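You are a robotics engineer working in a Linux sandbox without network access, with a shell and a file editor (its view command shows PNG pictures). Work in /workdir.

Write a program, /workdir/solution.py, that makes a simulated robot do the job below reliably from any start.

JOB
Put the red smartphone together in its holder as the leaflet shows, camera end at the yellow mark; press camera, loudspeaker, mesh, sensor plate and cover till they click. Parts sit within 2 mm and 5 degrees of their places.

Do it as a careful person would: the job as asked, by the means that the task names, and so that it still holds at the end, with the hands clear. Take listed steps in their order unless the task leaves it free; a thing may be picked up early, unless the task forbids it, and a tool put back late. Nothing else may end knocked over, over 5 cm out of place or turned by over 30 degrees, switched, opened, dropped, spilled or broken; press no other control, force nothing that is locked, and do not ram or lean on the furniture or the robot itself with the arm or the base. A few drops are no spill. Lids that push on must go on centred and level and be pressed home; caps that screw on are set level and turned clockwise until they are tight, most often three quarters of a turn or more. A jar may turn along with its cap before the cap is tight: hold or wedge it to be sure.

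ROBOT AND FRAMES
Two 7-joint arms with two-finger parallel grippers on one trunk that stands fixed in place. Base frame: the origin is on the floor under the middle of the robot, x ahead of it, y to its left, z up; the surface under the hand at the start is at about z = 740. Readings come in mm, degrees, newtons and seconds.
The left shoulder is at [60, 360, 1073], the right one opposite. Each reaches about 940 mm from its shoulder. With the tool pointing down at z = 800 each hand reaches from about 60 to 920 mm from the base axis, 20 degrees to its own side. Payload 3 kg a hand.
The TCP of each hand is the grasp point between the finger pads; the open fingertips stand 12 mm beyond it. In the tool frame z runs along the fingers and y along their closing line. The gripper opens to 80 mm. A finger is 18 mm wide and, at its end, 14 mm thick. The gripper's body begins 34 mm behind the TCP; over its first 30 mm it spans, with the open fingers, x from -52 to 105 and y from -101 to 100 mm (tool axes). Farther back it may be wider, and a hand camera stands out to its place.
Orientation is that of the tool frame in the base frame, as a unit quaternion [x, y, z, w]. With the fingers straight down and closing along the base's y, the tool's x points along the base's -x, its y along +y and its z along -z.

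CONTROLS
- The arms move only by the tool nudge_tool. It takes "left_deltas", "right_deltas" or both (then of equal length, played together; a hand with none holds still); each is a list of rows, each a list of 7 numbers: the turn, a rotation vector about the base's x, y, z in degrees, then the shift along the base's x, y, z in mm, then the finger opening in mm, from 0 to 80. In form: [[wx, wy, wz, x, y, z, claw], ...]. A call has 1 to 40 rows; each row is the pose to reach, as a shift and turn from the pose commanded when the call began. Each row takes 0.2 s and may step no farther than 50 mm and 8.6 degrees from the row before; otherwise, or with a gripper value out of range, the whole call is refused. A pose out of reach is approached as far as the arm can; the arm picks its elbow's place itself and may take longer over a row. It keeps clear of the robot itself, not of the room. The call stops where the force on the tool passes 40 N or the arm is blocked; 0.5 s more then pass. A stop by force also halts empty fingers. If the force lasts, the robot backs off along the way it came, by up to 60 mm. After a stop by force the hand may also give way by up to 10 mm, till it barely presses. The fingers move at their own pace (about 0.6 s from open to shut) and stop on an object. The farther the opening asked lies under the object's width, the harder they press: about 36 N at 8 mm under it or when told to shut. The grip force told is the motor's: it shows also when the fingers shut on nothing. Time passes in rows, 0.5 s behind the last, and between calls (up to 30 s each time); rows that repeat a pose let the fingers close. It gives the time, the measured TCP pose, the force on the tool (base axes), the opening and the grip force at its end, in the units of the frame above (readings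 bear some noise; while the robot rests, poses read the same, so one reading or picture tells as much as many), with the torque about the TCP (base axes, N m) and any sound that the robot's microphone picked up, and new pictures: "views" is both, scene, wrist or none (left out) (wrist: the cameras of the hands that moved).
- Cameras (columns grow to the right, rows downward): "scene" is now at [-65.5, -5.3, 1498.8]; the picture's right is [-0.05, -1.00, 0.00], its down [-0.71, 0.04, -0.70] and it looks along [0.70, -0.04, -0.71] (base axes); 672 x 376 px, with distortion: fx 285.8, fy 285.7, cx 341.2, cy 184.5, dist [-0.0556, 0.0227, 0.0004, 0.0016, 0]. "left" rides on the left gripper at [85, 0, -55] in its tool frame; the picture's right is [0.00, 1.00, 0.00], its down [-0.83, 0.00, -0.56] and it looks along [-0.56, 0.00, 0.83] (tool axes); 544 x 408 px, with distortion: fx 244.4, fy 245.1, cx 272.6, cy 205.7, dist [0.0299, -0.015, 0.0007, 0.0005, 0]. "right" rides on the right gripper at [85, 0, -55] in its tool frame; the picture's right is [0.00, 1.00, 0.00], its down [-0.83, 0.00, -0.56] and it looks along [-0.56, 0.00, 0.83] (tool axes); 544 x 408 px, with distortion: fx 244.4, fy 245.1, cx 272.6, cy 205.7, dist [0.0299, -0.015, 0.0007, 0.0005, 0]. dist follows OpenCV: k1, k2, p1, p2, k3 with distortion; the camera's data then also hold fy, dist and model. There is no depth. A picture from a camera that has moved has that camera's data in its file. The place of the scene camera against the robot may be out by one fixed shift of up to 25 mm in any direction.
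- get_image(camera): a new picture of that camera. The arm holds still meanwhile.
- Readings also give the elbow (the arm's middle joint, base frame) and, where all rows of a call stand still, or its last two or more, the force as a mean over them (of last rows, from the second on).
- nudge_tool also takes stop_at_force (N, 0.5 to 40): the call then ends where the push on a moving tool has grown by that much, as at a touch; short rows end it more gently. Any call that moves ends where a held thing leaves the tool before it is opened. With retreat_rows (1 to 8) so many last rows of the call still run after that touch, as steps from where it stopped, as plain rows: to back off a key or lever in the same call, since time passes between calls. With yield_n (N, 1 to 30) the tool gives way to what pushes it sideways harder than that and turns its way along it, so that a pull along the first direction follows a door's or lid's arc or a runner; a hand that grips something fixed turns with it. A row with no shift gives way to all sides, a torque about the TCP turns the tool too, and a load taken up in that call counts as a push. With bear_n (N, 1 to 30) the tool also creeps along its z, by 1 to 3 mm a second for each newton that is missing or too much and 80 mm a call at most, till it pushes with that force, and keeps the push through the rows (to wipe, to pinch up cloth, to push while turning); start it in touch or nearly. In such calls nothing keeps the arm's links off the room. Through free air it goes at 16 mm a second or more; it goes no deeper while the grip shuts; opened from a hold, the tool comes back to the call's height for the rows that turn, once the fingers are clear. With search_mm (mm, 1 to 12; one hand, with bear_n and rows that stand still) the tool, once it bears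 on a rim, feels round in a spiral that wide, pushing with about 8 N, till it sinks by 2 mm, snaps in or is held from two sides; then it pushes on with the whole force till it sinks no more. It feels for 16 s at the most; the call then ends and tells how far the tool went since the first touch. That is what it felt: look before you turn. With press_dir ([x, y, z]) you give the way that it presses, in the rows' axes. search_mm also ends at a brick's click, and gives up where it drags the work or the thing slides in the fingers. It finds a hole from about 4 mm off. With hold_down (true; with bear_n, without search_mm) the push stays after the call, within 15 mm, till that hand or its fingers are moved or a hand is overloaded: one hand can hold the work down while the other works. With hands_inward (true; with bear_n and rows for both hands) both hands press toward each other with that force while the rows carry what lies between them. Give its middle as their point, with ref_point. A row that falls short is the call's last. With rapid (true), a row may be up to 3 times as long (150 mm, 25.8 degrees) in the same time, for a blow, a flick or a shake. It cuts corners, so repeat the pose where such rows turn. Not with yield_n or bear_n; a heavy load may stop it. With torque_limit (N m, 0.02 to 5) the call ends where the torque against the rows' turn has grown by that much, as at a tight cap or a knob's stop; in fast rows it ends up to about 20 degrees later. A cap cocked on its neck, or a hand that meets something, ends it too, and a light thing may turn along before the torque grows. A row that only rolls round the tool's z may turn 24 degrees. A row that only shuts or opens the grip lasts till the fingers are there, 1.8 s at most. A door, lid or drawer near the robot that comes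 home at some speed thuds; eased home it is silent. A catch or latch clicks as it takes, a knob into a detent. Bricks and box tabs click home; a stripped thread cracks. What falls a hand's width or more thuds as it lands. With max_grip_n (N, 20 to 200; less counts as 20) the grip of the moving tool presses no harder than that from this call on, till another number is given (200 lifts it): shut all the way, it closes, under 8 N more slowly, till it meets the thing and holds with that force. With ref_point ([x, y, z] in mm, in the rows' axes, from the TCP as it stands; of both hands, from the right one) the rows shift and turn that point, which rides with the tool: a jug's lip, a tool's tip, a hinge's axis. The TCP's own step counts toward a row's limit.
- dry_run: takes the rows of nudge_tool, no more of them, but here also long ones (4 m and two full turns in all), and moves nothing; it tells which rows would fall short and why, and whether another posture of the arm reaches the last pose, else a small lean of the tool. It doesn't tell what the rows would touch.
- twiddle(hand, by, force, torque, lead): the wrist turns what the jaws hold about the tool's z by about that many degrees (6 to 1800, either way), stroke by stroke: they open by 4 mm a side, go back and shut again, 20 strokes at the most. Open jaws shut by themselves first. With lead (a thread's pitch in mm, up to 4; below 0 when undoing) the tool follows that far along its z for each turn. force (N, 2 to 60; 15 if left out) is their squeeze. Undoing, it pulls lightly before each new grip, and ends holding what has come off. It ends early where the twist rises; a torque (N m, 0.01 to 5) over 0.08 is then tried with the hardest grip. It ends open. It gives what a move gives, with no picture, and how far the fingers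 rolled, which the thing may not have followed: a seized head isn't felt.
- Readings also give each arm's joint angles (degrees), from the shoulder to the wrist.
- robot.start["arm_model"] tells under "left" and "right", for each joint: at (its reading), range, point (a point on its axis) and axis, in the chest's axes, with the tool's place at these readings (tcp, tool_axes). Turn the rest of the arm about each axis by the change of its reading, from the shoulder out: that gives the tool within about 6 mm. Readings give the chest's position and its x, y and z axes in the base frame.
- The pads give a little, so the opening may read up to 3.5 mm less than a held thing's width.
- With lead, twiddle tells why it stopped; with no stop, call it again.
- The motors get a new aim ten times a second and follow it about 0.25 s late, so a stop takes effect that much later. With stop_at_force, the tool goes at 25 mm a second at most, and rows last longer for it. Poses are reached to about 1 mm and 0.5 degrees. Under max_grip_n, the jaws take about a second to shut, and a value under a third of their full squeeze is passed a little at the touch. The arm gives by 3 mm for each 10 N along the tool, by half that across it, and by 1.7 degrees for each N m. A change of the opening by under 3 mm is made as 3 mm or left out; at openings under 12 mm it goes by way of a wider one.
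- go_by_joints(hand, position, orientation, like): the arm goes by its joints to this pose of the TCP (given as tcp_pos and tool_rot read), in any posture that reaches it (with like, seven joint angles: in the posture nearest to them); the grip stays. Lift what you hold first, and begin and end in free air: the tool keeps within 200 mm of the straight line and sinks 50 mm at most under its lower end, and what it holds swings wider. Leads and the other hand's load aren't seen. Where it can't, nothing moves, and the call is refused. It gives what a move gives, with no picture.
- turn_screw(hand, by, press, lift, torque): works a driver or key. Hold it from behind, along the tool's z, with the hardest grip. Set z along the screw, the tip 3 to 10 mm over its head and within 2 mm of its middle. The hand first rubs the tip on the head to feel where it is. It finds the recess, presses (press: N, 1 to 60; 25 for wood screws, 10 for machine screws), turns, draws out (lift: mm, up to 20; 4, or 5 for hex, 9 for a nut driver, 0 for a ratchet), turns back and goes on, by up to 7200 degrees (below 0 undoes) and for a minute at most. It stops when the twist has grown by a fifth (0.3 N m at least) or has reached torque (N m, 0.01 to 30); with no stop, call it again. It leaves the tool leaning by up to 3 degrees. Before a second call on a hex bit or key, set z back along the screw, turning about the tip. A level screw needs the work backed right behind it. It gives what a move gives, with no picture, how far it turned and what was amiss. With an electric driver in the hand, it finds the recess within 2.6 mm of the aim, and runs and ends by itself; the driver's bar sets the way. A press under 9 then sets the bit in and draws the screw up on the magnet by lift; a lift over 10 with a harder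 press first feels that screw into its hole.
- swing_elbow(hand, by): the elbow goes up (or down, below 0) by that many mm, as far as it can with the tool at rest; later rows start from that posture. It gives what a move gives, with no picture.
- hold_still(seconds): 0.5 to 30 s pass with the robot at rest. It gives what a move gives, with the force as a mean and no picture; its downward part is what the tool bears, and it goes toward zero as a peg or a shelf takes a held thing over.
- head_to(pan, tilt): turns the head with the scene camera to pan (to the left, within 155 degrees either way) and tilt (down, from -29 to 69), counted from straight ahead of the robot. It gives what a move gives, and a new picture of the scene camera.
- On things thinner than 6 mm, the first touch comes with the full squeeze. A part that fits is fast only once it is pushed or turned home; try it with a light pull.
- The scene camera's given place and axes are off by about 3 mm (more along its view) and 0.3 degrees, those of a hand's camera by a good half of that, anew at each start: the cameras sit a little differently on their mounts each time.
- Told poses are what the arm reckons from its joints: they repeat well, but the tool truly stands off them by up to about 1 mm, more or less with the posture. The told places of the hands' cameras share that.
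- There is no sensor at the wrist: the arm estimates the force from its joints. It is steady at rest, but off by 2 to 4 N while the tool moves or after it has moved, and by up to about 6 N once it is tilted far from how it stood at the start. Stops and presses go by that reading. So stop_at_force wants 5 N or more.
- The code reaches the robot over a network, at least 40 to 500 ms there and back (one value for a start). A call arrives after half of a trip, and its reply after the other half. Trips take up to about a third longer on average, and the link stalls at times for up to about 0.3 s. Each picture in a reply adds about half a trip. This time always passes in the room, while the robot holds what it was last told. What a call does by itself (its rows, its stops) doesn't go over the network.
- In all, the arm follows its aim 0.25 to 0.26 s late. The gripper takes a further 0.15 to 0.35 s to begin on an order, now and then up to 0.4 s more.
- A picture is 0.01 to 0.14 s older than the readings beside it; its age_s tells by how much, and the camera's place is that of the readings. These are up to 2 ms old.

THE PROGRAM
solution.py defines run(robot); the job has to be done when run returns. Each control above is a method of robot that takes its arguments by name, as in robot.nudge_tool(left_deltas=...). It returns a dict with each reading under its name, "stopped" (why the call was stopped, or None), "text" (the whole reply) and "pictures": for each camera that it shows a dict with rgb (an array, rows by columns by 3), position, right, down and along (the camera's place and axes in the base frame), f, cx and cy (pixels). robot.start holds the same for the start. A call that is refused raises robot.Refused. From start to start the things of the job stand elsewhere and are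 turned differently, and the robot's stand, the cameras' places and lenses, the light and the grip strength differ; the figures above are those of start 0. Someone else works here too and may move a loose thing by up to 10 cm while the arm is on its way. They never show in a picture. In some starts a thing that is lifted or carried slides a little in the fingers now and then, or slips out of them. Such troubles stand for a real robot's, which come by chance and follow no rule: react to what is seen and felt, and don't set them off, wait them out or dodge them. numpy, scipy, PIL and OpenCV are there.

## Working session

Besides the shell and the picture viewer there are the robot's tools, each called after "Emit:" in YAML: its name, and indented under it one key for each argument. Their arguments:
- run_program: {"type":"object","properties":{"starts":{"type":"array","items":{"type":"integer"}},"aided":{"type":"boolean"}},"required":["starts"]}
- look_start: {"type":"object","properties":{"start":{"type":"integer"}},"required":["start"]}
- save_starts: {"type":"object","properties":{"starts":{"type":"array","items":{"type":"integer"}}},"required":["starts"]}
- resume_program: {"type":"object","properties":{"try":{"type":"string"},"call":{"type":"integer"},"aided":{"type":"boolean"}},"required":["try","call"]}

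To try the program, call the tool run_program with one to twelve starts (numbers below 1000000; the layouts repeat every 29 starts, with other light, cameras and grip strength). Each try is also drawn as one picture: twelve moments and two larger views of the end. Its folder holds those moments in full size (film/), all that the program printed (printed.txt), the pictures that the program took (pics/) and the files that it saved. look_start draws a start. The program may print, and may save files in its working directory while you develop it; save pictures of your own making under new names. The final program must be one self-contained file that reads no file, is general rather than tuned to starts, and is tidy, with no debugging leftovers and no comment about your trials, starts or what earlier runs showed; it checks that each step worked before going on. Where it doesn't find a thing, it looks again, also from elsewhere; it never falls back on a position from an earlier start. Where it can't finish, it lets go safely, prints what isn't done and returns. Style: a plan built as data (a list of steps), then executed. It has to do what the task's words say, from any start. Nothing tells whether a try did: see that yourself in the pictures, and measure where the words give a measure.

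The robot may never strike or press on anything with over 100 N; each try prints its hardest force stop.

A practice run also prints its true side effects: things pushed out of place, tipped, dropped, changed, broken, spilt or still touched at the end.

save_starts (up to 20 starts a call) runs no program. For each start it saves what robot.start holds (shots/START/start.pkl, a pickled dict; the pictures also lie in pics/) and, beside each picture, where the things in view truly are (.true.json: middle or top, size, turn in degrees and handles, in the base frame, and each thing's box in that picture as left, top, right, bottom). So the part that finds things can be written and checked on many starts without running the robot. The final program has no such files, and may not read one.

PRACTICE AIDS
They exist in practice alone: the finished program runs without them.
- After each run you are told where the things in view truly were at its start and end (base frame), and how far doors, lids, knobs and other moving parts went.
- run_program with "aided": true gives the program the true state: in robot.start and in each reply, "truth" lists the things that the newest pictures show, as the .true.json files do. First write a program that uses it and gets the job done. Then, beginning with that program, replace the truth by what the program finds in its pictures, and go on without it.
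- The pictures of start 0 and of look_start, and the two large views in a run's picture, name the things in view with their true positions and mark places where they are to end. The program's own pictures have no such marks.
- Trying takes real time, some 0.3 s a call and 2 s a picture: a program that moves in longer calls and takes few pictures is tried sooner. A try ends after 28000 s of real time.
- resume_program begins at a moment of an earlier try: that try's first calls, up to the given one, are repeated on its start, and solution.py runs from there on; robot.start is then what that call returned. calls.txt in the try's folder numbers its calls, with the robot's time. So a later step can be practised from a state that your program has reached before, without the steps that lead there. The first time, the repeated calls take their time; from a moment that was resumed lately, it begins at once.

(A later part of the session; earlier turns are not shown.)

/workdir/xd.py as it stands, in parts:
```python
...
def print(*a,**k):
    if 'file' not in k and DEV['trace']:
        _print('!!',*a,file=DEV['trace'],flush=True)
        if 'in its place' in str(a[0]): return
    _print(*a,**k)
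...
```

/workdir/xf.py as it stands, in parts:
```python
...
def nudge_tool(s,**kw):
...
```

Emit:
run_program:
  starts: [160,161,162,163,164,165,166,167,168,169,170,171]

```text
start 160: the program ran to its end; ended at 597 s after 234 calls; force stops 0; side effects: none; picture: runs/042_start160/film.png
truly, at the start (base frame, mm): compact phone frame middle [728.0, 289.0, 752.0], turned -88.0 degrees; earpiece middle [686.0, -123.0, 752.0], turned -90.0 degrees; vibration motor middle [636.0, -120.0, 752.0], turned -96.0 degrees; charging port board middle [738.0, -126.0, 752.0], turned -96.0 degrees; small main board middle [844.0, -131.0, 752.0], turned -91.0 degrees; compact battery middle [833.0, -49.0, 753.0], turned -95.0 degrees; twin camera middle [759.0, -45.0, 753.0], turned -97.0 degrees; loudspeaker middle [703.0, -41.0, 752.0], turned -90.0 degrees; slotted speaker mesh middle [647.0, -38.0, 751.0], turned -93.0 degrees; fingerprint sensor plate middle [790.0, -128.0, 750.0], turned -95.0 degrees; compact back cover middle [602.0, 128.0, 745.0], turned -13.0 degrees; new small screen middle [640.0, -270.0, 752.0], turned -90.0 degrees; parts mat middle [728.0, -270.0, 745.0], turned -90.0 degrees; parts mat middle [740.0, -86.0, 745.0], turned -93.0 degrees; keypad middle [712.0, -405.0, 762.0], turned -90.0 degrees; front cover middle [738.0, -405.0, 760.0], turned -90.0 degrees
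truly, at the end (base frame, mm): compact phone frame middle [748.0, 70.0, 754.0], turned -90.0 degrees; compact back cover middle [748.0, 70.0, 759.0], turned -90.0 degrees; keypad middle [712.0, -405.0, 762.0], turned -90.0 degrees; new small screen middle [640.0, -270.0, 752.0], turned -90.0 degrees; front cover middle [738.0, -405.0, 760.0], turned -90.0 degrees; cracked small screen middle [764.0, -405.0, 760.0], turned -90.0 degrees; red scrap tray middle [738.0, -535.0, 751.0], turned -90.0 degrees; parts mat middle [728.0, -270.0, 745.0], turned -90.0 degrees; parts mat middle [728.0, 245.0, 745.0], turned -90.0 degrees
frame: in its place
camera: in its place
earpiece: in its place
motor: in its place
loudspeaker: in its place
mesh: in its place
port board: in its place
main board: in its place
sensor plate: in its place
battery: in its place
cover: in its place

start 161: the program ran to its end; ended at 544 s after 221 calls; force stops 0; side effects: none; picture: runs/042_start161/film.png
truly, at the start (base frame, mm): compact phone frame middle [777.0, 164.0, 752.0], turned -88.0 degrees; earpiece middle [655.0, -248.0, 752.0], turned -82.0 degrees; vibration motor middle [605.0, -253.0, 752.0], turned -88.0 degrees; charging port board middle [707.0, -243.0, 752.0], turned -88.0 degrees; small main board middle [812.0, -233.0, 752.0], turned -83.0 degrees; compact battery middle [789.0, -153.0, 753.0], turned -87.0 degrees; twin camera middle [715.0, -160.0, 753.0], turned -89.0 degrees; loudspeaker middle [659.0, -165.0, 752.0], turned -82.0 degrees; slotted speaker mesh middle [604.0, -170.0, 751.0], turned -85.0 degrees; fingerprint sensor plate middle [759.0, -238.0, 750.0], turned -87.0 degrees; compact back cover middle [595.0, 62.0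, 745.0], turned 157.0 degrees; new small screen middle [640.0, -370.0, 752.0], turned -90.0 degrees; parts mat middle [728.0, -370.0, 745.0], turned -90.0 degrees; parts mat middle [703.0, -203.0, 745.0], turned -85.0 degrees; parts mat middle [777.0, 120.0, 745.0], turned -90.0 degrees; keypad middle [712.0, -505.0, 762.0], turned -90.0 degrees
truly, at the end (base frame, mm): compact phone frame middle [748.0, -30.0, 754.0], turned -90.0 degrees; compact battery middle [738.0, -30.0, 758.0], turned -90.0 degrees; compact back cover middle [748.0, -30.0, 759.0], turned -90.0 degrees; new small screen middle [640.0, -370.0, 752.0], turned -90.0 degrees; keypad middle [712.0, -505.0, 762.0], turned -90.0 degrees; front cover middle [738.0, -505.0, 760.0], turned -90.0 degrees; parts mat middle [728.0, -370.0, 745.0], turned -90.0 degrees; cracked small screen middle [764.0, -505.0, 760.0], turned -90.0 degrees; red scrap tray middle [738.0, -635.0, 751.0], turned -90.0 degrees; parts mat middle [703.0, -203.0, 745.0], turned -85.0 degrees
frame: in its place
camera: in its place
earpiece: in its place
motor: in its place
loudspeaker: in its place
mesh: in its place
port board: in its place
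main board: in its place
sensor plate: in its place
battery: in its place
cover: in its place

start 162: the program ran to its end; ended at 527 s after 240 calls; force stops 0; side effects: none; picture: runs/042_start162/film.png
truly, at the start (base frame, mm): compact phone frame middle [750.0, 188.0, 752.0], turned -91.0 degrees; earpiece middle [642.0, -252.0, 752.0], turned -88.0 degrees; vibration motor middle [592.0, -251.0, 752.0], turned -94.0 degrees; charging port board middle [694.0, -254.0, 752.0], turned -94.0 degrees; small main board middle [800.0, -256.0, 752.0], turned -89.0 degrees; compact battery middle [786.0, -174.0, 753.0], turned -93.0 degrees; twin camera middle [712.0, -172.0, 753.0], turned -95.0 degrees; loudspeaker middle [656.0, -171.0, 752.0], turned -88.0 degrees; slotted speaker mesh middle [600.0, -169.0, 751.0], turned -91.0 degrees; fingerprint sensor plate middle [746.0, -255.0, 750.0], turned -93.0 degrees; compact back cover middle [670.0, 80.0, 747.0], turned -114.0 degrees; parts mat middle [748.0, 144.0, 745.0], turned -93.0 degrees; new small screen middle [640.0, -370.0, 752.0], turned -90.0 degrees; parts mat middle [695.0, -214.0, 745.0], turned -91.0 degrees; parts mat middle [728.0, -370.0, 745.0], turned -90.0 degrees; keypad middle [712.0, -505.0, 762.0], turned -90.0 degrees
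truly, at the end (base frame, mm): compact phone frame middle [748.0, -30.0, 754.0], turned -90.0 degrees; compact battery middle [738.0, -30.0, 758.0], turned -90.0 degrees; compact back cover middle [748.0, -30.0, 759.0], turned -90.0 degrees; new small screen middle [640.0, -370.0, 752.0], turned -90.0 degrees; keypad middle [712.0, -505.0, 762.0], turned -90.0 degrees; front cover middle [738.0, -505.0, 760.0], turned -90.0 degrees; parts mat middle [728.0, -370.0, 745.0], turned -90.0 degrees; cracked small screen middle [764.0, -505.0, 760.0], turned -90.0 degrees; parts mat middle [695.0, -214.0, 745.0], turned -91.0 degrees; red scrap tray middle [738.0, -635.0, 751.0], turned -90.0 degrees
frame: in its place
camera: in its place
earpiece: in its place
motor: in its place
loudspeaker: in its place
mesh: in its place
port board: in its place
main board: in its place
sensor plate: in its place
battery: in its place
cover: in its place

start 163: the program ran to its end; ended at 529 s after 225 calls; force stops 0; side effects: none; picture: runs/042_start163/film.png
truly, at the start (base frame, mm): compact phone frame middle [736.0, 266.0, 752.0], turned -91.0 degrees; earpiece middle [639.0, -134.0, 752.0], turned -83.0 degrees; vibration motor middle [589.0, -138.0, 752.0], turned -89.0 degrees; charging port board middle [691.0, -130.0, 752.0], turned -89.0 degrees; small main board middle [796.0, -122.0, 752.0], turned -84.0 degrees; compact battery middle [774.0, -42.0, 753.0], turned -88.0 degrees; twin camera middle [700.0, -47.0, 753.0], turned -90.0 degrees; loudspeaker middle [644.0, -51.0, 752.0], turned -83.0 degrees; slotted speaker mesh middle [589.0, -56.0, 751.0], turned -86.0 degrees; fingerprint sensor plate middle [742.0, -126.0,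 750.0], turned -88.0 degrees; compact back cover middle [582.0, 108.0, 745.0], turned 33.0 degrees; new small screen middle [640.0, -270.0, 752.0], turned -90.0 degrees; parts mat middle [733.0, 222.0, 745.0], turned -93.0 degrees; parts mat middle [728.0, -270.0, 745.0], turned -90.0 degrees; parts mat middle [688.0, -90.0, 745.0], turned -86.0 degrees; keypad middle [712.0, -405.0, 762.0], turned -90.0 degrees
truly, at the end (base frame, mm): compact phone frame middle [748.0, 70.0, 754.0], turned -90.0 degrees; compact back cover middle [748.0, 70.0, 759.0], turned -90.0 degrees; keypad middle [712.0, -405.0, 762.0], turned -90.0 degrees; new small screen middle [640.0, -270.0, 752.0], turned -90.0 degrees; front cover middle [738.0, -405.0, 760.0], turned -90.0 degrees; cracked small screen middle [764.0, -405.0, 760.0], turned -90.0 degrees; red scrap tray middle [738.0, -535.0, 751.0], turned -90.0 degrees; parts mat middle [728.0, -270.0, 745.0], turned -90.0 degrees; parts mat middle [733.0, 222.0, 745.0], turned -93.0 degrees
frame: in its place
camera: in its place
earpiece: in its place
motor: in its place
loudspeaker: in its place
mesh: in its place
port board: in its place
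main board: in its place
sensor plate: in its place
battery: in its place
cover: in its place

start 164: the program ran to its end; ended at 573 s after 230 calls; force stops 0; side effects: none; picture: runs/042_start164/film.png
truly, at the start (base frame, mm): compact phone frame middle [719.0, 191.0, 752.0], turned -89.0 degrees; earpiece middle [687.0, -248.0, 752.0], turned -78.0 degrees; vibration motor middle [638.0, -256.0, 752.0], turned -84.0 degrees; charging port board middle [739.0, -240.0, 752.0], turned -84.0 degrees; small main board middle [844.0, -224.0, 752.0], turned -79.0 degrees; compact battery middle [815.0, -146.0, 753.0], turned -83.0 degrees; twin camera middle [742.0, -157.0, 753.0], turned -85.0 degrees; loudspeaker middle [687.0, -165.0, 752.0], turned -78.0 degrees; slotted speaker mesh middle [632.0, -174.0, 751.0], turned -81.0 degrees; fingerprint sensor plate middle [790.0, -232.0, 750.0], turned -83.0 degrees; compact back cover middle [614.0, -13.0, 745.0], turned 17.0 degrees; new small screen middle [640.0, -370.0, 752.0], turned -90.0 degrees; parts mat middle [718.0, 147.0, 745.0], turned -91.0 degrees; parts mat middle [728.0, -370.0, 745.0], turned -90.0 degrees; keypad middle [712.0, -505.0, 762.0], turned -90.0 degrees; front cover middle [738.0, -505.0, 760.0], turned -90.0 degrees
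truly, at the end (base frame, mm): compact phone frame middle [748.0, -30.0, 754.0], turned -90.0 degrees; small main board middle [780.0, -30.0, 757.0], turned -90.0 degrees; compact battery middle [738.0, -30.0, 758.0], turned -90.0 degrees; twin camera middle [800.0, -16.0, 759.0], turned -89.0 degrees; compact back cover middle [748.0, -30.0, 759.0], turned -90.0 degrees; new small screen middle [640.0, -370.0, 752.0], turned -90.0 degrees; keypad middle [712.0, -505.0, 762.0], turned -90.0 degrees; parts mat middle [728.0, -370.0, 745.0], turned -90.0 degrees; front cover middle [738.0, -505.0, 760.0], turned -90.0 degrees; cracked small screen middle [764.0, -505.0, 760.0], turned -90.0 degrees; red scrap tray middle [738.0, -635.0, 751.0], turned -90.0 degrees; parts mat middle [733.0, -201.0, 745.0], turned -81.0 degrees; parts mat middle [718.0, 147.0, 745.0], turned -91.0 degrees
frame: in its place
camera: in its place
earpiece: in its place
motor: in its place
loudspeaker: in its place
mesh: in its place
port board: in its place
main board: in its place
sensor plate: in its place
battery: in its place
cover: in its place

start 165: the program ran to its end; ended at 557 s after 227 calls; force stops 0; side effects: none; picture: runs/042_start165/film.png
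truly, at the start (base frame, mm): compact phone frame middle [794.0, 274.0, 752.0], turned -104.0 degrees; earpiece middle [703.0, -141.0, 752.0], turned -85.0 degrees; vibration motor middle [653.0, -143.0, 752.0], turned -91.0 degrees; charging port board middle [755.0, -140.0, 752.0], turned -91.0 degrees; small main board middle [860.0, -136.0, 752.0], turned -86.0 degrees; compact battery middle [842.0, -55.0, 753.0], turned -90.0 degrees; twin camera middle [768.0, -57.0, 753.0], turned -92.0 degrees; loudspeaker middle [712.0, -59.0, 752.0], turned -85.0 degrees; slotted speaker mesh middle [656.0, -61.0, 751.0], turned -88.0 degrees; fingerprint sensor plate middle [807.0, -138.0, 750.0], turned -90.0 degrees; compact back cover middle [830.0, 161.0, 748.0], turned 92.0 degrees; parts mat middle [781.0, 231.0, 745.0], turned -106.0 degrees; new small screen middle [640.0, -270.0, 752.0], turned -90.0 degrees; parts mat middle [728.0, -270.0, 745.0], turned -90.0 degrees; parts mat middle [753.0, -100.0, 745.0], turned -88.0 degrees; keypad middle [712.0, -405.0, 762.0], turned -90.0 degrees
truly, at the end (base frame, mm): compact phone frame middle [748.0, 70.0, 754.0], turned -90.0 degrees; compact back cover middle [748.0, 70.0, 759.0], turned -90.0 degrees; keypad middle [712.0, -405.0, 762.0], turned -90.0 degrees; new small screen middle [640.0, -270.0, 752.0], turned -90.0 degrees; front cover middle [738.0, -405.0, 760.0], turned -90.0 degrees; cracked small screen middle [764.0, -405.0, 760.0], turned -90.0 degrees; red scrap tray middle [738.0, -535.0, 751.0], turned -90.0 degrees; parts mat middle [728.0, -270.0, 745.0], turned -90.0 degrees; parts mat middle [781.0, 231.0, 745.0], turned -106.0 degrees
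frame: in its place
camera: in its place
earpiece: in its place
motor: in its place
loudspeaker: in its place
mesh: in its place
port board: in its place
main board: in its place
sensor plate: in its place
battery: in its place
cover: in its place

start 166: the program ran to its end; ended at 646 s after 266 calls; force stops 0; side effects: none; picture: runs/042_start166/film.png
truly, at the start (base frame, mm): compact phone frame middle [723.0, 234.0, 752.0], turned -87.0 degrees; earpiece middle [644.0, -190.0, 752.0], turned -87.0 degrees; vibration motor middle [594.0, -190.0, 752.0], turned -93.0 degrees; charging port board middle [696.0, -190.0, 752.0], turned -93.0 degrees; small main board middle [802.0, -189.0, 752.0], turned -88.0 degrees; compact battery middle [786.0, -107.0, 753.0], turned -92.0 degrees; twin camera middle [712.0, -108.0, 753.0], turned -94.0 degrees; loudspeaker middle [656.0, -108.0, 752.0], turned -87.0 degrees; slotted speaker mesh middle [600.0, -108.0, 751.0], turned -90.0 degrees; fingerprint sensor plate middle [748.0, -190.0, 750.0], turned -92.0 degrees; compact back cover middle [604.0, 109.0, 747.0], turned -85.0 degrees; parts mat middle [723.0, 190.0, 745.0], turned -89.0 degrees; new small screen middle [640.0, -320.0, 752.0], turned -90.0 degrees; parts mat middle [728.0, -320.0, 745.0], turned -90.0 degrees; parts mat middle [696.0, -150.0, 745.0], turned -90.0 degrees; keypad middle [712.0, -455.0, 762.0], turned -90.0 degrees
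truly, at the end (base frame, mm): compact phone frame middle [748.0, 20.0, 754.0], turned -90.0 degrees; earpiece middle [800.0, 13.0, 758.0], turned -89.0 degrees; vibration motor middle [799.0, 0.0, 758.0], turned -91.0 degrees; compact battery middle [738.0, 20.0, 758.0], turned -90.0 degrees; twin camera middle [800.0, 34.0, 759.0], turned -90.0 degrees; fingerprint sensor plate middle [779.0, 21.0, 760.0], turned -91.0 degrees; compact back cover middle [748.0, 20.0, 759.0], turned -90.0 degrees; new small screen middle [640.0, -320.0, 752.0], turned -90.0 degrees; keypad middle [712.0, -455.0, 762.0], turned -90.0 degrees; front cover middle [738.0, -455.0, 760.0], turned -90.0 degrees; cracked small screen middle [764.0, -455.0, 760.0], turned -90.0 degrees; parts mat middle [728.0, -320.0, 745.0], turned -90.0 degrees; red scrap tray middle [738.0, -585.0, 751.0], turned -90.0 degrees; parts mat middle [723.0, 190.0, 745.0], turned -89.0 degrees; parts mat middle [696.0, -150.0, 745.0], turned -90.0 degrees
frame: in its place
camera: in its place
earpiece: the left arm fell short; trying again
earpiece: in its place
motor: in its place
loudspeaker: in its place
mesh: in its place
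port board: in its place
main board: in its place
sensor plate: in its place
battery: in its place
cover: in its place

start 167: the program ran to its end; ended at 616 s after 249 calls; force stops 0; side effects: none; picture: runs/042_start167/film.png
truly, at the start (base frame, mm): compact phone frame middle [710.0, 184.0, 752.0], turned -81.0 degrees; earpiece middle [694.0, -239.0, 752.0], turned -89.0 degrees; vibration motor middle [644.0, -237.0, 752.0], turned -95.0 degrees; charging port board middle [746.0, -241.0, 752.0], turned -95.0 degrees; small main board middle [852.0, -244.0, 752.0], turned -90.0 degrees; compact battery middle [839.0, -162.0, 753.0], turned -94.0 degrees; twin camera middle [765.0, -159.0, 753.0], turned -96.0 degrees; loudspeaker middle [709.0, -157.0, 752.0], turned -89.0 degrees; slotted speaker mesh middle [653.0, -155.0, 751.0], turned -92.0 degrees; fingerprint sensor plate middle [798.0, -242.0, 750.0], turned -94.0 degrees; compact back cover middle [793.0, 62.0, 747.0], turned -84.0 degrees; new small screen middle [640.0, -370.0, 752.0], turned -90.0 degrees; parts mat middle [715.0, 140.0, 745.0], turned -83.0 degrees; parts mat middle [728.0, -370.0, 745.0], turned -90.0 degrees; parts mat middle [747.0, -201.0, 745.0], turned -92.0 degrees; keypad middle [712.0, -505.0, 762.0], turned -90.0 degrees
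truly, at the end (base frame, mm): compact phone frame middle [748.0, -30.0, 754.0], turned -90.0 degrees; compact back cover middle [748.0, -30.0, 760.0], turned -90.0 degrees; new small screen middle [640.0, -370.0, 752.0], turned -90.0 degrees; keypad middle [712.0, -505.0, 762.0], turned -90.0 degrees; parts mat middle [728.0, -370.0, 745.0], turned -90.0 degrees; front cover middle [738.0, -505.0, 760.0], turned -90.0 degrees; cracked small screen middle [764.0, -505.0, 760.0], turned -90.0 degrees; red scrap tray middle [738.0, -635.0, 751.0], turned -90.0 degrees; parts mat middle [747.0, -201.0, 745.0], turned -92.0 degrees; parts mat middle [715.0, 140.0, 745.0], turned -83.0 degrees
frame: in its place
camera: in its place
earpiece: in its place
motor: in its place
loudspeaker: in its place
mesh: in its place
port board: in its place
main board: in its place
sensor plate: in its place
battery: in its place
cover: the fingers did not get down beside it; trying again
cover: the left arm stopped in row 4 (left hand): the held thing left the tool; trying again
cover: in its place

start 168: the program ran to its end; ended at 594 s after 224 calls; force stops 0; side effects: none; picture: runs/042_start168/film.png
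truly, at the start (base frame, mm): compact phone frame middle [787.0, 164.0, 752.0], turned -87.0 degrees; earpiece middle [700.0, -241.0, 752.0], turned -89.0 degrees; vibration motor middle [650.0, -240.0, 752.0], turned -95.0 degrees; charging port board middle [752.0, -242.0, 752.0], turned -95.0 degrees; small main board middle [858.0, -245.0, 752.0], turned -90.0 degrees; compact battery middle [844.0, -163.0, 753.0], turned -94.0 degrees; twin camera middle [770.0, -161.0, 753.0], turned -96.0 degrees; loudspeaker middle [714.0, -159.0, 752.0], turned -89.0 degrees; slotted speaker mesh middle [658.0, -158.0, 751.0], turned -92.0 degrees; fingerprint sensor plate middle [804.0, -244.0, 750.0], turned -94.0 degrees; compact back cover middle [675.0, 106.0, 746.0], turned -172.0 degrees; new small screen middle [640.0, -370.0, 752.0], turned -90.0 degrees; parts mat middle [728.0, -370.0, 745.0], turned -90.0 degrees; parts mat middle [788.0, 120.0, 745.0], turned -89.0 degrees; keypad middle [712.0, -505.0, 762.0], turned -90.0 degrees; front cover middle [738.0, -505.0, 760.0], turned -90.0 degrees
truly, at the end (base frame, mm): compact phone frame middle [748.0, -30.0, 754.0], turned -90.0 degrees; small main board middle [779.0, -30.0, 757.0], turned -90.0 degrees; compact battery middle [737.0, -30.0, 758.0], turned -90.0 degrees; twin camera middle [800.0, -16.0, 759.0], turned -90.0 degrees; compact back cover middle [748.0, -30.0, 759.0], turned -90.0 degrees; new small screen middle [640.0, -370.0, 752.0], turned -90.0 degrees; keypad middle [712.0, -505.0, 762.0], turned -90.0 degrees; parts mat middle [728.0, -370.0, 745.0], turned -90.0 degrees; front cover middle [738.0, -505.0, 760.0], turned -90.0 degrees; cracked small screen middle [764.0, -505.0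, 760.0], turned -90.0 degrees; red scrap tray middle [738.0, -635.0, 751.0], turned -90.0 degrees; parts mat middle [753.0, -202.0, 745.0], turned -92.0 degrees
frame: in its place
camera: in its place
earpiece: in its place
motor: in its place
loudspeaker: in its place
mesh: in its place
port board: in its place
main board: in its place
sensor plate: in its place
battery: in its place
cover: in its place

start 169: the program ran to its end; ended at 619 s after 250 calls; force stops 0; side effects: none; picture: runs/042_start169/film.png
truly, at the start (base frame, mm): compact phone frame middle [690.0, 176.0, 752.0], turned -91.0 degrees; earpiece middle [690.0, -224.0, 752.0], turned -87.0 degrees; vibration motor middle [640.0, -224.0, 752.0], turned -93.0 degrees; charging port board middle [742.0, -223.0, 752.0], turned -93.0 degrees; small main board middle [848.0, -223.0, 752.0], turned -88.0 degrees; compact battery middle [831.0, -141.0, 753.0], turned -92.0 degrees; twin camera middle [757.0, -141.0, 753.0], turned -94.0 degrees; loudspeaker middle [701.0, -142.0, 752.0], turned -87.0 degrees; slotted speaker mesh middle [645.0, -142.0, 751.0], turned -90.0 degrees; fingerprint sensor plate middle [794.0, -223.0, 750.0], turned -92.0 degrees; compact back cover middle [581.0, 14.0, 746.0], turned -177.0 degrees; parts mat middle [687.0, 132.0, 745.0], turned -93.0 degrees; new small screen middle [640.0, -370.0, 752.0], turned -90.0 degrees; parts mat middle [728.0, -370.0, 745.0], turned -90.0 degrees; keypad middle [712.0, -505.0, 762.0], turned -90.0 degrees
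truly, at the end (base frame, mm): compact phone frame middle [748.0, -30.0, 754.0], turned -90.0 degrees; small main board middle [780.0, -30.0, 757.0], turned -90.0 degrees; compact battery middle [738.0, -30.0, 758.0], turned -90.0 degrees; twin camera middle [800.0, -16.0, 759.0], turned -90.0 degrees; loudspeaker middle [698.0, -44.0, 758.0], turned -90.0 degrees; compact back cover middle [748.0, -30.0, 759.0], turned -90.0 degrees; new small screen middle [640.0, -370.0, 752.0], turned -90.0 degrees; keypad middle [712.0, -505.0, 762.0], turned -90.0 degrees; front cover middle [738.0, -505.0, 760.0], turned -90.0 degrees; parts mat middle [728.0, -370.0, 745.0], turned -90.0 degrees; cracked small screen middle [764.0, -505.0, 760.0], turned -90.0 degrees; red scrap tray middle [738.0, -635.0, 751.0], turned -90.0 degrees; parts mat middle [687.0, 132.0, 745.0], turned -93.0 degrees; parts mat middle [742.0, -183.0, 745.0], turned -90.0 degrees
frame: in its place
camera: in its place
earpiece: in its place
motor: the fingers closed to 0.0 mm on it; trying again
motor: in its place
loudspeaker: in its place
mesh: in its place
port board: in its place
main board: in its place
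sensor plate: in its place
battery: in its place
cover: in its place

start 170: the program ran to its end; ended at 656 s after 265 calls; force stops 0; side effects: none; picture: runs/042_start170/film.png
truly, at the start (base frame, mm): compact phone frame middle [641.0, 181.0, 752.0], turned -88.0 degrees; earpiece middle [627.0, -213.0, 752.0], turned -88.0 degrees; vibration motor middle [577.0, -212.0, 752.0], turned -94.0 degrees; charging port board middle [679.0, -214.0, 752.0], turned -94.0 degrees; small main board middle [785.0, -216.0, 752.0], turned -89.0 degrees; compact battery middle [770.0, -134.0, 753.0], turned -93.0 degrees; twin camera middle [696.0, -133.0, 753.0], turned -95.0 degrees; loudspeaker middle [640.0, -132.0, 752.0], turned -88.0 degrees; slotted speaker mesh middle [584.0, -130.0, 751.0], turned -91.0 degrees; fingerprint sensor plate middle [731.0, -215.0, 750.0], turned -93.0 degrees; compact back cover middle [685.0, 73.0, 748.0], turned 123.0 degrees; new small screen middle [640.0, -370.0, 752.0], turned -90.0 degrees; parts mat middle [641.0, 137.0, 745.0], turned -90.0 degrees; parts mat middle [728.0, -370.0, 745.0], turned -90.0 degrees; keypad middle [712.0, -505.0, 762.0], turned -90.0 degrees; front cover middle [738.0, -505.0, 760.0], turned -90.0 degrees
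truly, at the end (base frame, mm): compact phone frame middle [748.0, -30.0, 754.0], turned -90.0 degrees; earpiece middle [801.0, -37.0, 758.0], turned -89.0 degrees; small main board middle [781.0, -31.0, 757.0], turned -90.0 degrees; compact battery middle [739.0, -31.0, 758.0], turned -90.0 degrees; twin camera middle [801.0, -17.0, 759.0], turned -89.0 degrees; compact back cover middle [748.0, -30.0, 759.0], turned -90.0 degrees; new small screen middle [640.0, -370.0, 752.0], turned -90.0 degrees; keypad middle [712.0, -505.0, 762.0], turned -90.0 degrees; parts mat middle [728.0, -370.0, 745.0], turned -90.0 degrees; front cover middle [738.0, -505.0, 760.0], turned -90.0 degrees; cracked small screen middle [764.0, -505.0, 760.0], turned -90.0 degrees; red scrap tray middle [738.0, -635.0, 751.0], turned -90.0 degrees; parts mat middle [641.0, 137.0, 745.0], turned -90.0 degrees; parts mat middle [679.0, -174.0, 745.0], turned -91.0 degrees
frame: in its place
camera: in its place
earpiece: the right arm stopped in row 5 (right hand): the held thing left the tool; trying again
earpiece: the right arm fell short; trying again
earpiece: in its place
motor: in its place
loudspeaker: in its place
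mesh: in its place
port board: in its place
main board: in its place
sensor plate: in its place
battery: in its place
cover: in its place

start 171: the program ran to its end; ended at 556 s after 253 calls; force stops 0; side effects: none; picture: runs/042_start171/film.png
truly, at the start (base frame, mm): compact phone frame middle [776.0, 266.0, 752.0], turned -94.0 degrees; earpiece middle [629.0, -125.0, 752.0], turned -92.0 degrees; vibration motor middle [579.0, -121.0, 752.0], turned -98.0 degrees; charging port board middle [681.0, -129.0, 752.0], turned -98.0 degrees; small main board middle [787.0, -138.0, 752.0], turned -93.0 degrees; compact battery middle [777.0, -55.0, 753.0], turned -97.0 degrees; twin camera middle [703.0, -49.0, 753.0], turned -99.0 degrees; loudspeaker middle [648.0, -45.0, 752.0], turned -92.0 degrees; slotted speaker mesh middle [592.0, -40.0, 751.0], turned -95.0 degrees; fingerprint sensor plate middle [733.0, -134.0, 750.0], turned -97.0 degrees; compact back cover middle [600.0, 144.0, 745.0], turned 115.0 degrees; new small screen middle [640.0, -270.0, 752.0], turned -90.0 degrees; parts mat middle [728.0, -270.0, 745.0], turned -90.0 degrees; parts mat middle [684.0, -90.0, 745.0], turned -95.0 degrees; keypad middle [712.0, -405.0, 762.0], turned -90.0 degrees; front cover middle [738.0, -405.0, 760.0], turned -90.0 degrees
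truly, at the end (base frame, mm): compact phone frame middle [748.0, 70.0, 754.0], turned -90.0 degrees; compact back cover middle [748.0, 70.0, 759.0], turned -90.0 degrees; keypad middle [712.0, -405.0, 762.0], turned -90.0 degrees; new small screen middle [640.0, -270.0, 752.0], turned -90.0 degrees; front cover middle [738.0, -405.0, 760.0], turned -90.0 degrees; cracked small screen middle [764.0, -405.0, 760.0], turned -90.0 degrees; red scrap tray middle [738.0, -535.0, 751.0], turned -90.0 degrees; parts mat middle [728.0, -270.0, 745.0], turned -90.0 degrees; parts mat middle [772.0, 222.0, 745.0], turned -96.0 degrees
frame: in its place
camera: in its place
earpiece: in its place
motor: in its place
loudspeaker: in its place
mesh: in its place
port board: in its place
main board: in its place
sensor plate: in its place
battery: in its place
cover: in its place
```

```bash
cd /workdir && cat chk.py | head -50; python chk.py 042 2>&1 | cut -c1-220; ls runs/042_start167 | head; tail -8 runs/042_start167/calls.txt | cut -c1-250
```

```text
"""contact sheet: the open phone just before the cover, seen from above; offsets of the parts from their seats"""
from dev import *
import json
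from PIL import Image
_s=pickle.load(open('shots/0/start.pkl','rb'))
class R: start=_s
MOUNT=Arm(R,'left').mount
def pic(f):
    d=json.load(open(f));d['rgb']=np.array(Image.open(f[:-4]+'png').convert('RGB'));return d
def shots(run,last=None):
    out=[]
    for f in [f for f in sorted(glob.glob(run+'/pics/*.json')) if 'true' not in f and 'scene' not in f][-(last or 999):]:
        d=pic(f);cam=told_camera(d)
        if out and np.abs(out[-1][1].camera-cam).max()<0.2: continue
        s=Shot(d,cam,cam@inv(MOUNT),60)
        for g in(42,80): s.clear=s.clear&Shot(d,cam,cam@inv(MOUNT),g).clear
        out.append((f,s))
    return out
def nominal(run):
    n=int(run.split('start')[1])%29
    return level((692,13,752),-45) if n==28 else level((748,70 if n in(3,13,15,18,20,26) else 20 if n in(5,8,21) else -30,752),-90)
if __name__=='__main__':
    vis=[];full=assembled(frozenset(PLAN[:-1]));sc=3.2
    print('offsets mm/deg:',[s.part for s in PLAN[1:-1] if s.part!='main board'])
    for run in sorted(sum((glob.glob(f'runs/{a}*') for a in sys.argv[1:]),[])):
        H=nominal(run);good=[]
        for f,s in shots(run,70):
            c=carry(inv(H),s.camera[:3,3])
            if abs(c[0])<100 and -140<c[1]<60 and 70<c[2]<170:
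                r=fit([s],full,H,[4,4,2,0,0,2],[(MODELS['holder'],H)],blurs=(4,3,2,1.4,1,0.5))
                b=fit([s],MODELS['battery'],r.pose@move(PLAN[-2].seat),[1,1,0,0,0,1],[(MODELS['holder'],r.pose),(MODELS['frame'],r.pose)],blurs=(1,)).score
                if r.score>0.2 and b>0.1 and np.abs(gap_between(H,r.pose)).max()<7: good.append((s,r.pose))
        good=good[-6:];A=np.array([[1/sc,0,-36],[0,-1/sc,68],[0,0,1]]);size=(int(72*sc),int(136*sc));num=0;den=1e-9;worst=[]
        for s,p in good:
            M=s.matrix(p@move((0,0,7.5)))[:,[0,1,3]]@A;fl=cv2.INTER_LINEAR|cv2.WARP_INVERSE_MAP
            X,Y=np.meshgrid(np.arange(size[0]),np.arange(size[1]));c=carry(inv(p),s.camera[:3,3])
            w=cv2.warpPerspective(s.clear.astype(np.float32),M,size,flags=fl)*(1e4/((X/sc-36-c[0])**2+(68-Y/sc-c[1])**2+c[2]**2))**12
            num=num+cv2.warpPerspective(s.rgb,M,size,flags=fl)*w[...,None];den=den+w[...,None]
        im=num/den;im=(255*np.clip(im/np.percentile(im,99),0,1)**.65).astype(np.uint8)
        for step in PLAN[1:-1]:
            if step.part=='main board': continue
            m=MODELS[step.part];G=[]
            for s,p in good:
                others=[(MODELS['holder'],p)]+[(MODELS[o.part],p@move(o.seat)) for o in PLAN[:-1] if o is not step and not(o.part=='mesh' and step.part=='loudspeaker')]
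                q=fit([s],m,p@move(step.seat),[3,3,0,0,0,6],others,[(MODELS['mesh'],p@move(PLAN[5].seat))]*(step.part=='loudspeaker'),blurs=QUICK)
                G.append((q.score,gap_between(p@move(step.seat),q.pose)))
            sco,g=max(G,key=lambda x:x[0]);worst.append(f'{np.hypot(*g[:2]):.1f}/{abs(g[5]):.0f}'+'?'*int(sco<0.3))
        cv2.putText(im,run.split('start')[1],(2,12),0,.45,(255,255,0),1,cv2.LINE_AA);vis.append(im);print(run[5:],len(good),*worst,flush=True)
    sheet(vis,W=1400)
offsets mm/deg: ['camera', 'earpiece', 'motor', 'loudspeaker', 'mesh', 'port board', 'sensor plate', 'battery']
042_start160 6 0.3/0 0.3/3 0.2/2 0.2/1 0.2/0 0.2/1 0.3/0 0.0/0
042_start161 6 0.5/0 0.5/0 0.5/0 0.4/0 0.6/0 0.1/1 0.2/0 0.1/0
042_start162 6 0.5/0 0.5/1 0.1/1 0.3/0 0.2/0 0.2/0 0.1/1 0.1/0
042_start163 6 0.5/0 0.4/1 0.2/0 0.6/0 0.2/0 0.2/0 0.2/0 0.4/0
042_start164 6 0.6/1 0.3/0 0.3/3 0.0/1 0.1/1 0.4/1 0.3/0 0.5/1
042_start165 6 0.4/0 0.2/0 0.8/0 0.4/1 0.2/0 0.3/0 0.3/0 0.1/0
042_start166 6 0.4/1 0.2/2 0.5/1 0.1/0 0.0/0 0.2/1 0.3/1 0.5/0
042_start167 6 0.6/0 0.2/0 0.4/1 0.4/0 0.4/0 0.3/0 0.3/0 0.1/0
042_start168 6 0.6/0 0.6/0 0.7/2 0.5/0 0.1/0 0.2/0 0.4/1 0.2/0
042_start169 6 0.4/0 0.4/1 0.9/0 0.3/0 0.2/0 0.2/1 0.2/0 0.0/0
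042_start170 6 0.6/1 0.3/0 0.2/3 0.4/0 0.1/0 0.2/1 0.2/0 0.0/0
042_start171 6 0.3/0 0.2/0 0.9/1 0.3/1 0.3/0 0.2/1 0.2/0 0.3/0
calls.txt
film
film.png
pics
printed.txt
solution.py
242 583.2 s nudge_tool
243 594.8 s nudge_tool
244 605.7 s nudge_tool
245 606.9 s nudge_tool
246 609.5 s nudge_tool
247 610.8 s nudge_tool
248 612.0 s nudge_tool
249 616.0 s nudge_tool
```

View /workdir/m.png

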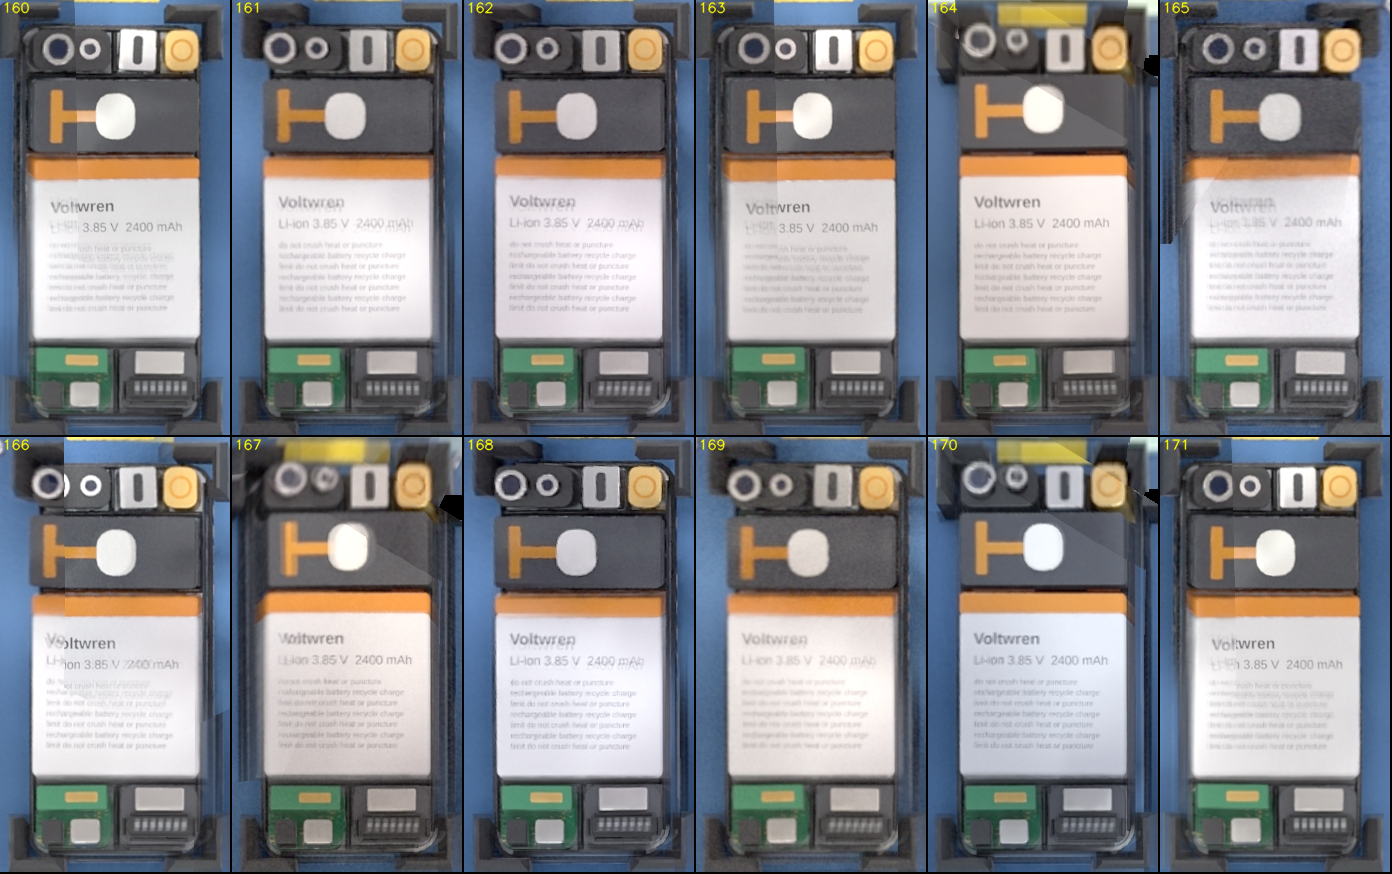

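View /workdir/runs/042_start167/film.png

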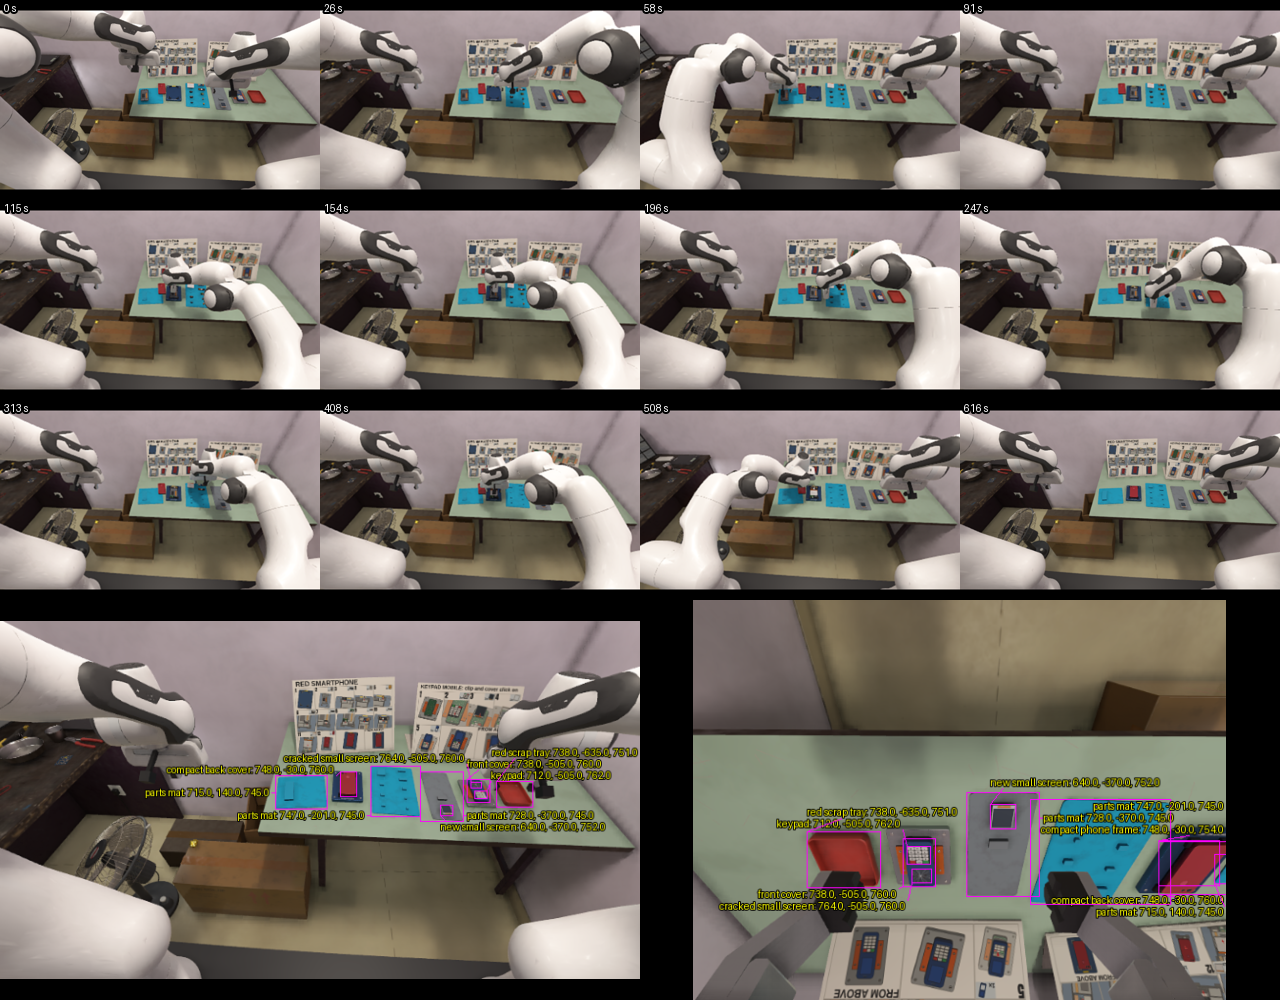

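```bash
cd /workdir && grep -h -B1 -A3 "pressed" runs/04[01]*/trace.txt | grep -A3 -B1 "pressed 30" | cut -c1-130 | head -20; for r in runs/041_start1*; do grep "cover" -A200 $r/trace.txt | sed -n '/===== cover/,$p' | grep "both\|pressed" | tail -3 | cut -c1-120; done
```

```text
#383   pressed 22  [ 2.53 -0.63 -0.84 -0.23 -0.34 -0.08]
#384   pressed 30  [ 3.05 -0.73 -1.34 -0.23 -0.46  0.26]
#390   at grip left [ 0.   0.  -0.8  0.   0.  90. ] 0 56 0 [-0.09  0.46  0.25  0.34 -0.11  0.26]
#391   gap 50.5
#391    [s186] ([780.0, 69.0, 759.0], -90.0, 2, [755.0, 762.0])
--
#406   pressed 22  [ 2.47 -1.08 -0.95 -0.57 -0.46 -0.22]
#407   pressed 30  [ 3.22 -1.18 -1.75 -0.57 -0.69  0.01]
#413   at grip left [ 0.   0.  -0.8  0.   0.  90. ] 0 56 0 [-0.54  0.04 -0.24 -0.34 -0.46  0.21]
#414   gap 31.0
!! sensor plate: the fingers closed to 31.0 mm on it; trying again
--
#443   pressed 22  [ 2.28 -2.75 -2.01 -0.23 -0.23  0.12]
#444   pressed 30  [ 2.48 -2.97 -2.11 -0.34 -0.23  0.35]
#450   at grip left [  0.    0.   -0.8   0.    0.  -90. ] 0 56 0 [-0.26 -0.26 -0.23  0.23  0.    0.2 ]
#451   gap 8.7
!! sensor plate: the fingers closed to 8.7 mm on it; trying again
--
#598   pressed 22  [ 1.52  1.21  0.8  -0.34 -0.11 -0.23]
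#599   pressed 30  [ 1.54  1.21  0.6  -0.34 -0.23 -0.23]
#358   both 0 [747.67 -30.25 755.07   0.37   0.01 -89.92] 0.66 lift [0.01 0.4 ]
#361   pressed 22  [ 1.23 -0.47  0.94 -0.34 -0.23  0.15]
#362   pressed 30 : snap [ 1.43 -0.57 -0.16 -0.34 -0.23  0.26]
#257   both 0 [ 597.57   70.08  739.73    0.31    0.18 -179.88] 0.66 lift [0.09 0.33]
#268   both 0 [748.    70.35 755.47   0.11   0.05 -90.07] 0.72 lift [0.03 0.12]
#271   pressed 22 : snap [ 1.33 -0.65 -0.28 -0.23 -0.34 -0.3 ]
#385   both 0 [603.86 109.37 741.02   1.8    0.92 -85.37] 0.64 lift [0.46 1.94]
#396   both 0 [747.23  20.25 754.76   0.43   0.27 -90.13] 0.74 lift [0.13 0.47]
#399   pressed 22 : snap [ 2.    0.91 -0.05  0.46 -0.23 -0.  ]
#352   both 0 [691.56  11.68 754.8    0.16   0.1  -45.01] 0.69 lift [0.05 0.17]
#355   pressed 22  [ 0.9   0.06  0.42 -0.18 -0.42 -0.39]
#356   pressed 30 : snap [ 1.31 -0.1  -0.28 -0.28 -0.38 -0.39]
```

```bash
cd /workdir && cat > solution.py <<'E'
def run(robot):
    o = robot.start
    print([l for l in o['text'].split('\n') if 'heard' in l or 'ft_force' in l or 'tcp_pos' in l])
    def show(o):
        for t in o.get('truth') or []:
            if 'back cover' in t['name'] or 'phone frame' in t['name']: print({k: v for k, v in t.items() if k != 'box'})
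    side = 'left' if o['left_tcp_pos'][2] < 900 else 'right'
    o = robot.nudge_tool(**{side + '_deltas': [[0, 0, 0, 0, 0, 20, 0], [0, 0, 0, 0, 0, 40, 0]]}, views='both')
    print([l for l in o['text'].split('\n') if 'heard' in l]); show(o)
E
```

```text
(no output)
```

Emit:
resume_program:
  try: "042_start167"
  call: 246
  aided: true

```text
start 167: the program ran to its end; ended at 611 s after 1 calls; force stops 0; side effects: none; picture: runs/043_start167/film.png
truly, at the start (base frame, mm): compact phone frame middle [710.0, 184.0, 752.0], turned -81.0 degrees; earpiece middle [694.0, -239.0, 752.0], turned -89.0 degrees; vibration motor middle [644.0, -237.0, 752.0], turned -95.0 degrees; charging port board middle [746.0, -241.0, 752.0], turned -95.0 degrees; small main board middle [852.0, -244.0, 752.0], turned -90.0 degrees; compact battery middle [839.0, -162.0, 753.0], turned -94.0 degrees; twin camera middle [765.0, -159.0, 753.0], turned -96.0 degrees; loudspeaker middle [709.0, -157.0, 752.0], turned -89.0 degrees; slotted speaker mesh middle [653.0, -155.0, 751.0], turned -92.0 degrees; fingerprint sensor plate middle [798.0, -242.0, 750.0], turned -94.0 degrees; compact back cover middle [793.0, 62.0, 747.0], turned -84.0 degrees; new small screen middle [640.0, -370.0, 752.0], turned -90.0 degrees; parts mat middle [715.0, 140.0, 745.0], turned -83.0 degrees; parts mat middle [728.0, -370.0, 745.0], turned -90.0 degrees; parts mat middle [747.0, -201.0, 745.0], turned -92.0 degrees; keypad middle [712.0, -505.0, 762.0], turned -90.0 degrees
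truly, at the end (base frame, mm): compact phone frame middle [748.0, -30.0, 754.0], turned -90.0 degrees; compact back cover middle [748.0, -30.0, 760.0], turned -90.0 degrees; parts mat middle [747.0, -201.0, 745.0], turned -92.0 degrees; parts mat middle [715.0, 140.0, 745.0], turned -83.0 degrees; new small screen middle [640.0, -370.0, 752.0], turned -90.0 degrees; leaflet middle [1059.0, -9.0, 873.0], turned -82.0 degrees; keypad middle [712.0, -505.0, 762.0], turned -90.0 degrees; parts mat middle [728.0, -370.0, 745.0], turned -90.0 degrees; front cover middle [738.0, -505.0, 760.0], turned -90.0 degrees; cracked small screen middle [764.0, -505.0, 760.0], turned -90.0 degrees; red scrap tray middle [738.0, -635.0, 751.0], turned -90.0 degrees
['left_tcp_pos: [747.5, -30.5, 775.9]', 'left_ft_force: [-13.6, 5.8, 20.3]', 'right_tcp_pos: [499.1, -439.0, 992.5]', 'right_ft_force: [2.0, -0.2, 0.7]', 'heard: snap']
['heard: pop']
{'name': 'compact phone frame', 'centre': [748.0, -30.0, 754.0], 'size': [58.0, 124.0, 5.0], 'yaw': -90.0, 'tilt': 0, 'foot_top_z': [752.0, 757.0]}
{'name': 'compact back cover', 'centre': [748.0, -30.0, 760.0], 'size': [58.0, 124.0, 10.0], 'yaw': -90.0, 'tilt': 0, 'foot_top_z': [755.0, 765.0]}
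```

```bash
cd /workdir && cp old/final_v3.py solution.py && cmp solution.py runs/042_start167/solution.py && echo restored
```

```text
restored
```

```bash
cd /workdir && grep -l "heard: .*pop" runs/*/log.txt 2>/dev/null | wc -l; grep -oh "heard: [a-z, ]*" runs/*/log.txt | sort | uniq -c; for f in $(grep -l "heard: .*pop" runs/*/log.txt); do echo $f; grep -B2 -A1 "heard: .*pop" $f | sed 's/  */ /g; s/ real=[^ ]*//; s/[a-z]* joints allow[^]]*]//; s/J \[[^]]*\]//' | cut -c1-260; done | head -70
```

```text
1
      1 heard: pop
    287 heard: snap
     20 heard: snap 
      1 heard: thud 
runs/040_start131/log.txt
#599 nudge_tool left t=2081.8 (10, array([-0., -0., -0., 0., 0., 0., 0.])) {'bear_n': 30, 'press_dir': [0, 0, -1]} at [749.3, 71.2, 776.7] F [-10.8, 7.4, 29.9] w 0.0 22.2  
#600 nudge_tool left t=2083.0 (3, array([ 0.34, 0.11, 0.23, -1.5 , -1.28, 11.25, 0. ])) {} at [749.3, 71.1, 776.7] F [1.1, 4.7, 9.5] w 0.0 22.0   | heard: snap
#601 nudge_tool left t=2084.3 (3, array([-0.23, 0.12, 0.23, -1.5 , -1.18, 11.4 , 0. ])) {} at [744.7, 67.4, 782.3] F [1.6, 1.1, 1.1] w 0.0 22.3   | heard: pop
#602 nudge_tool left t=2085.4 (2, array([-0.12, -0.57, -0.35, 3.1 , 2.52, 5.8 , 0. ])) {} at [748.1, 70.2, 788.7] F [1.2, -0.3, -0.6] w 0.0 22.3  
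```

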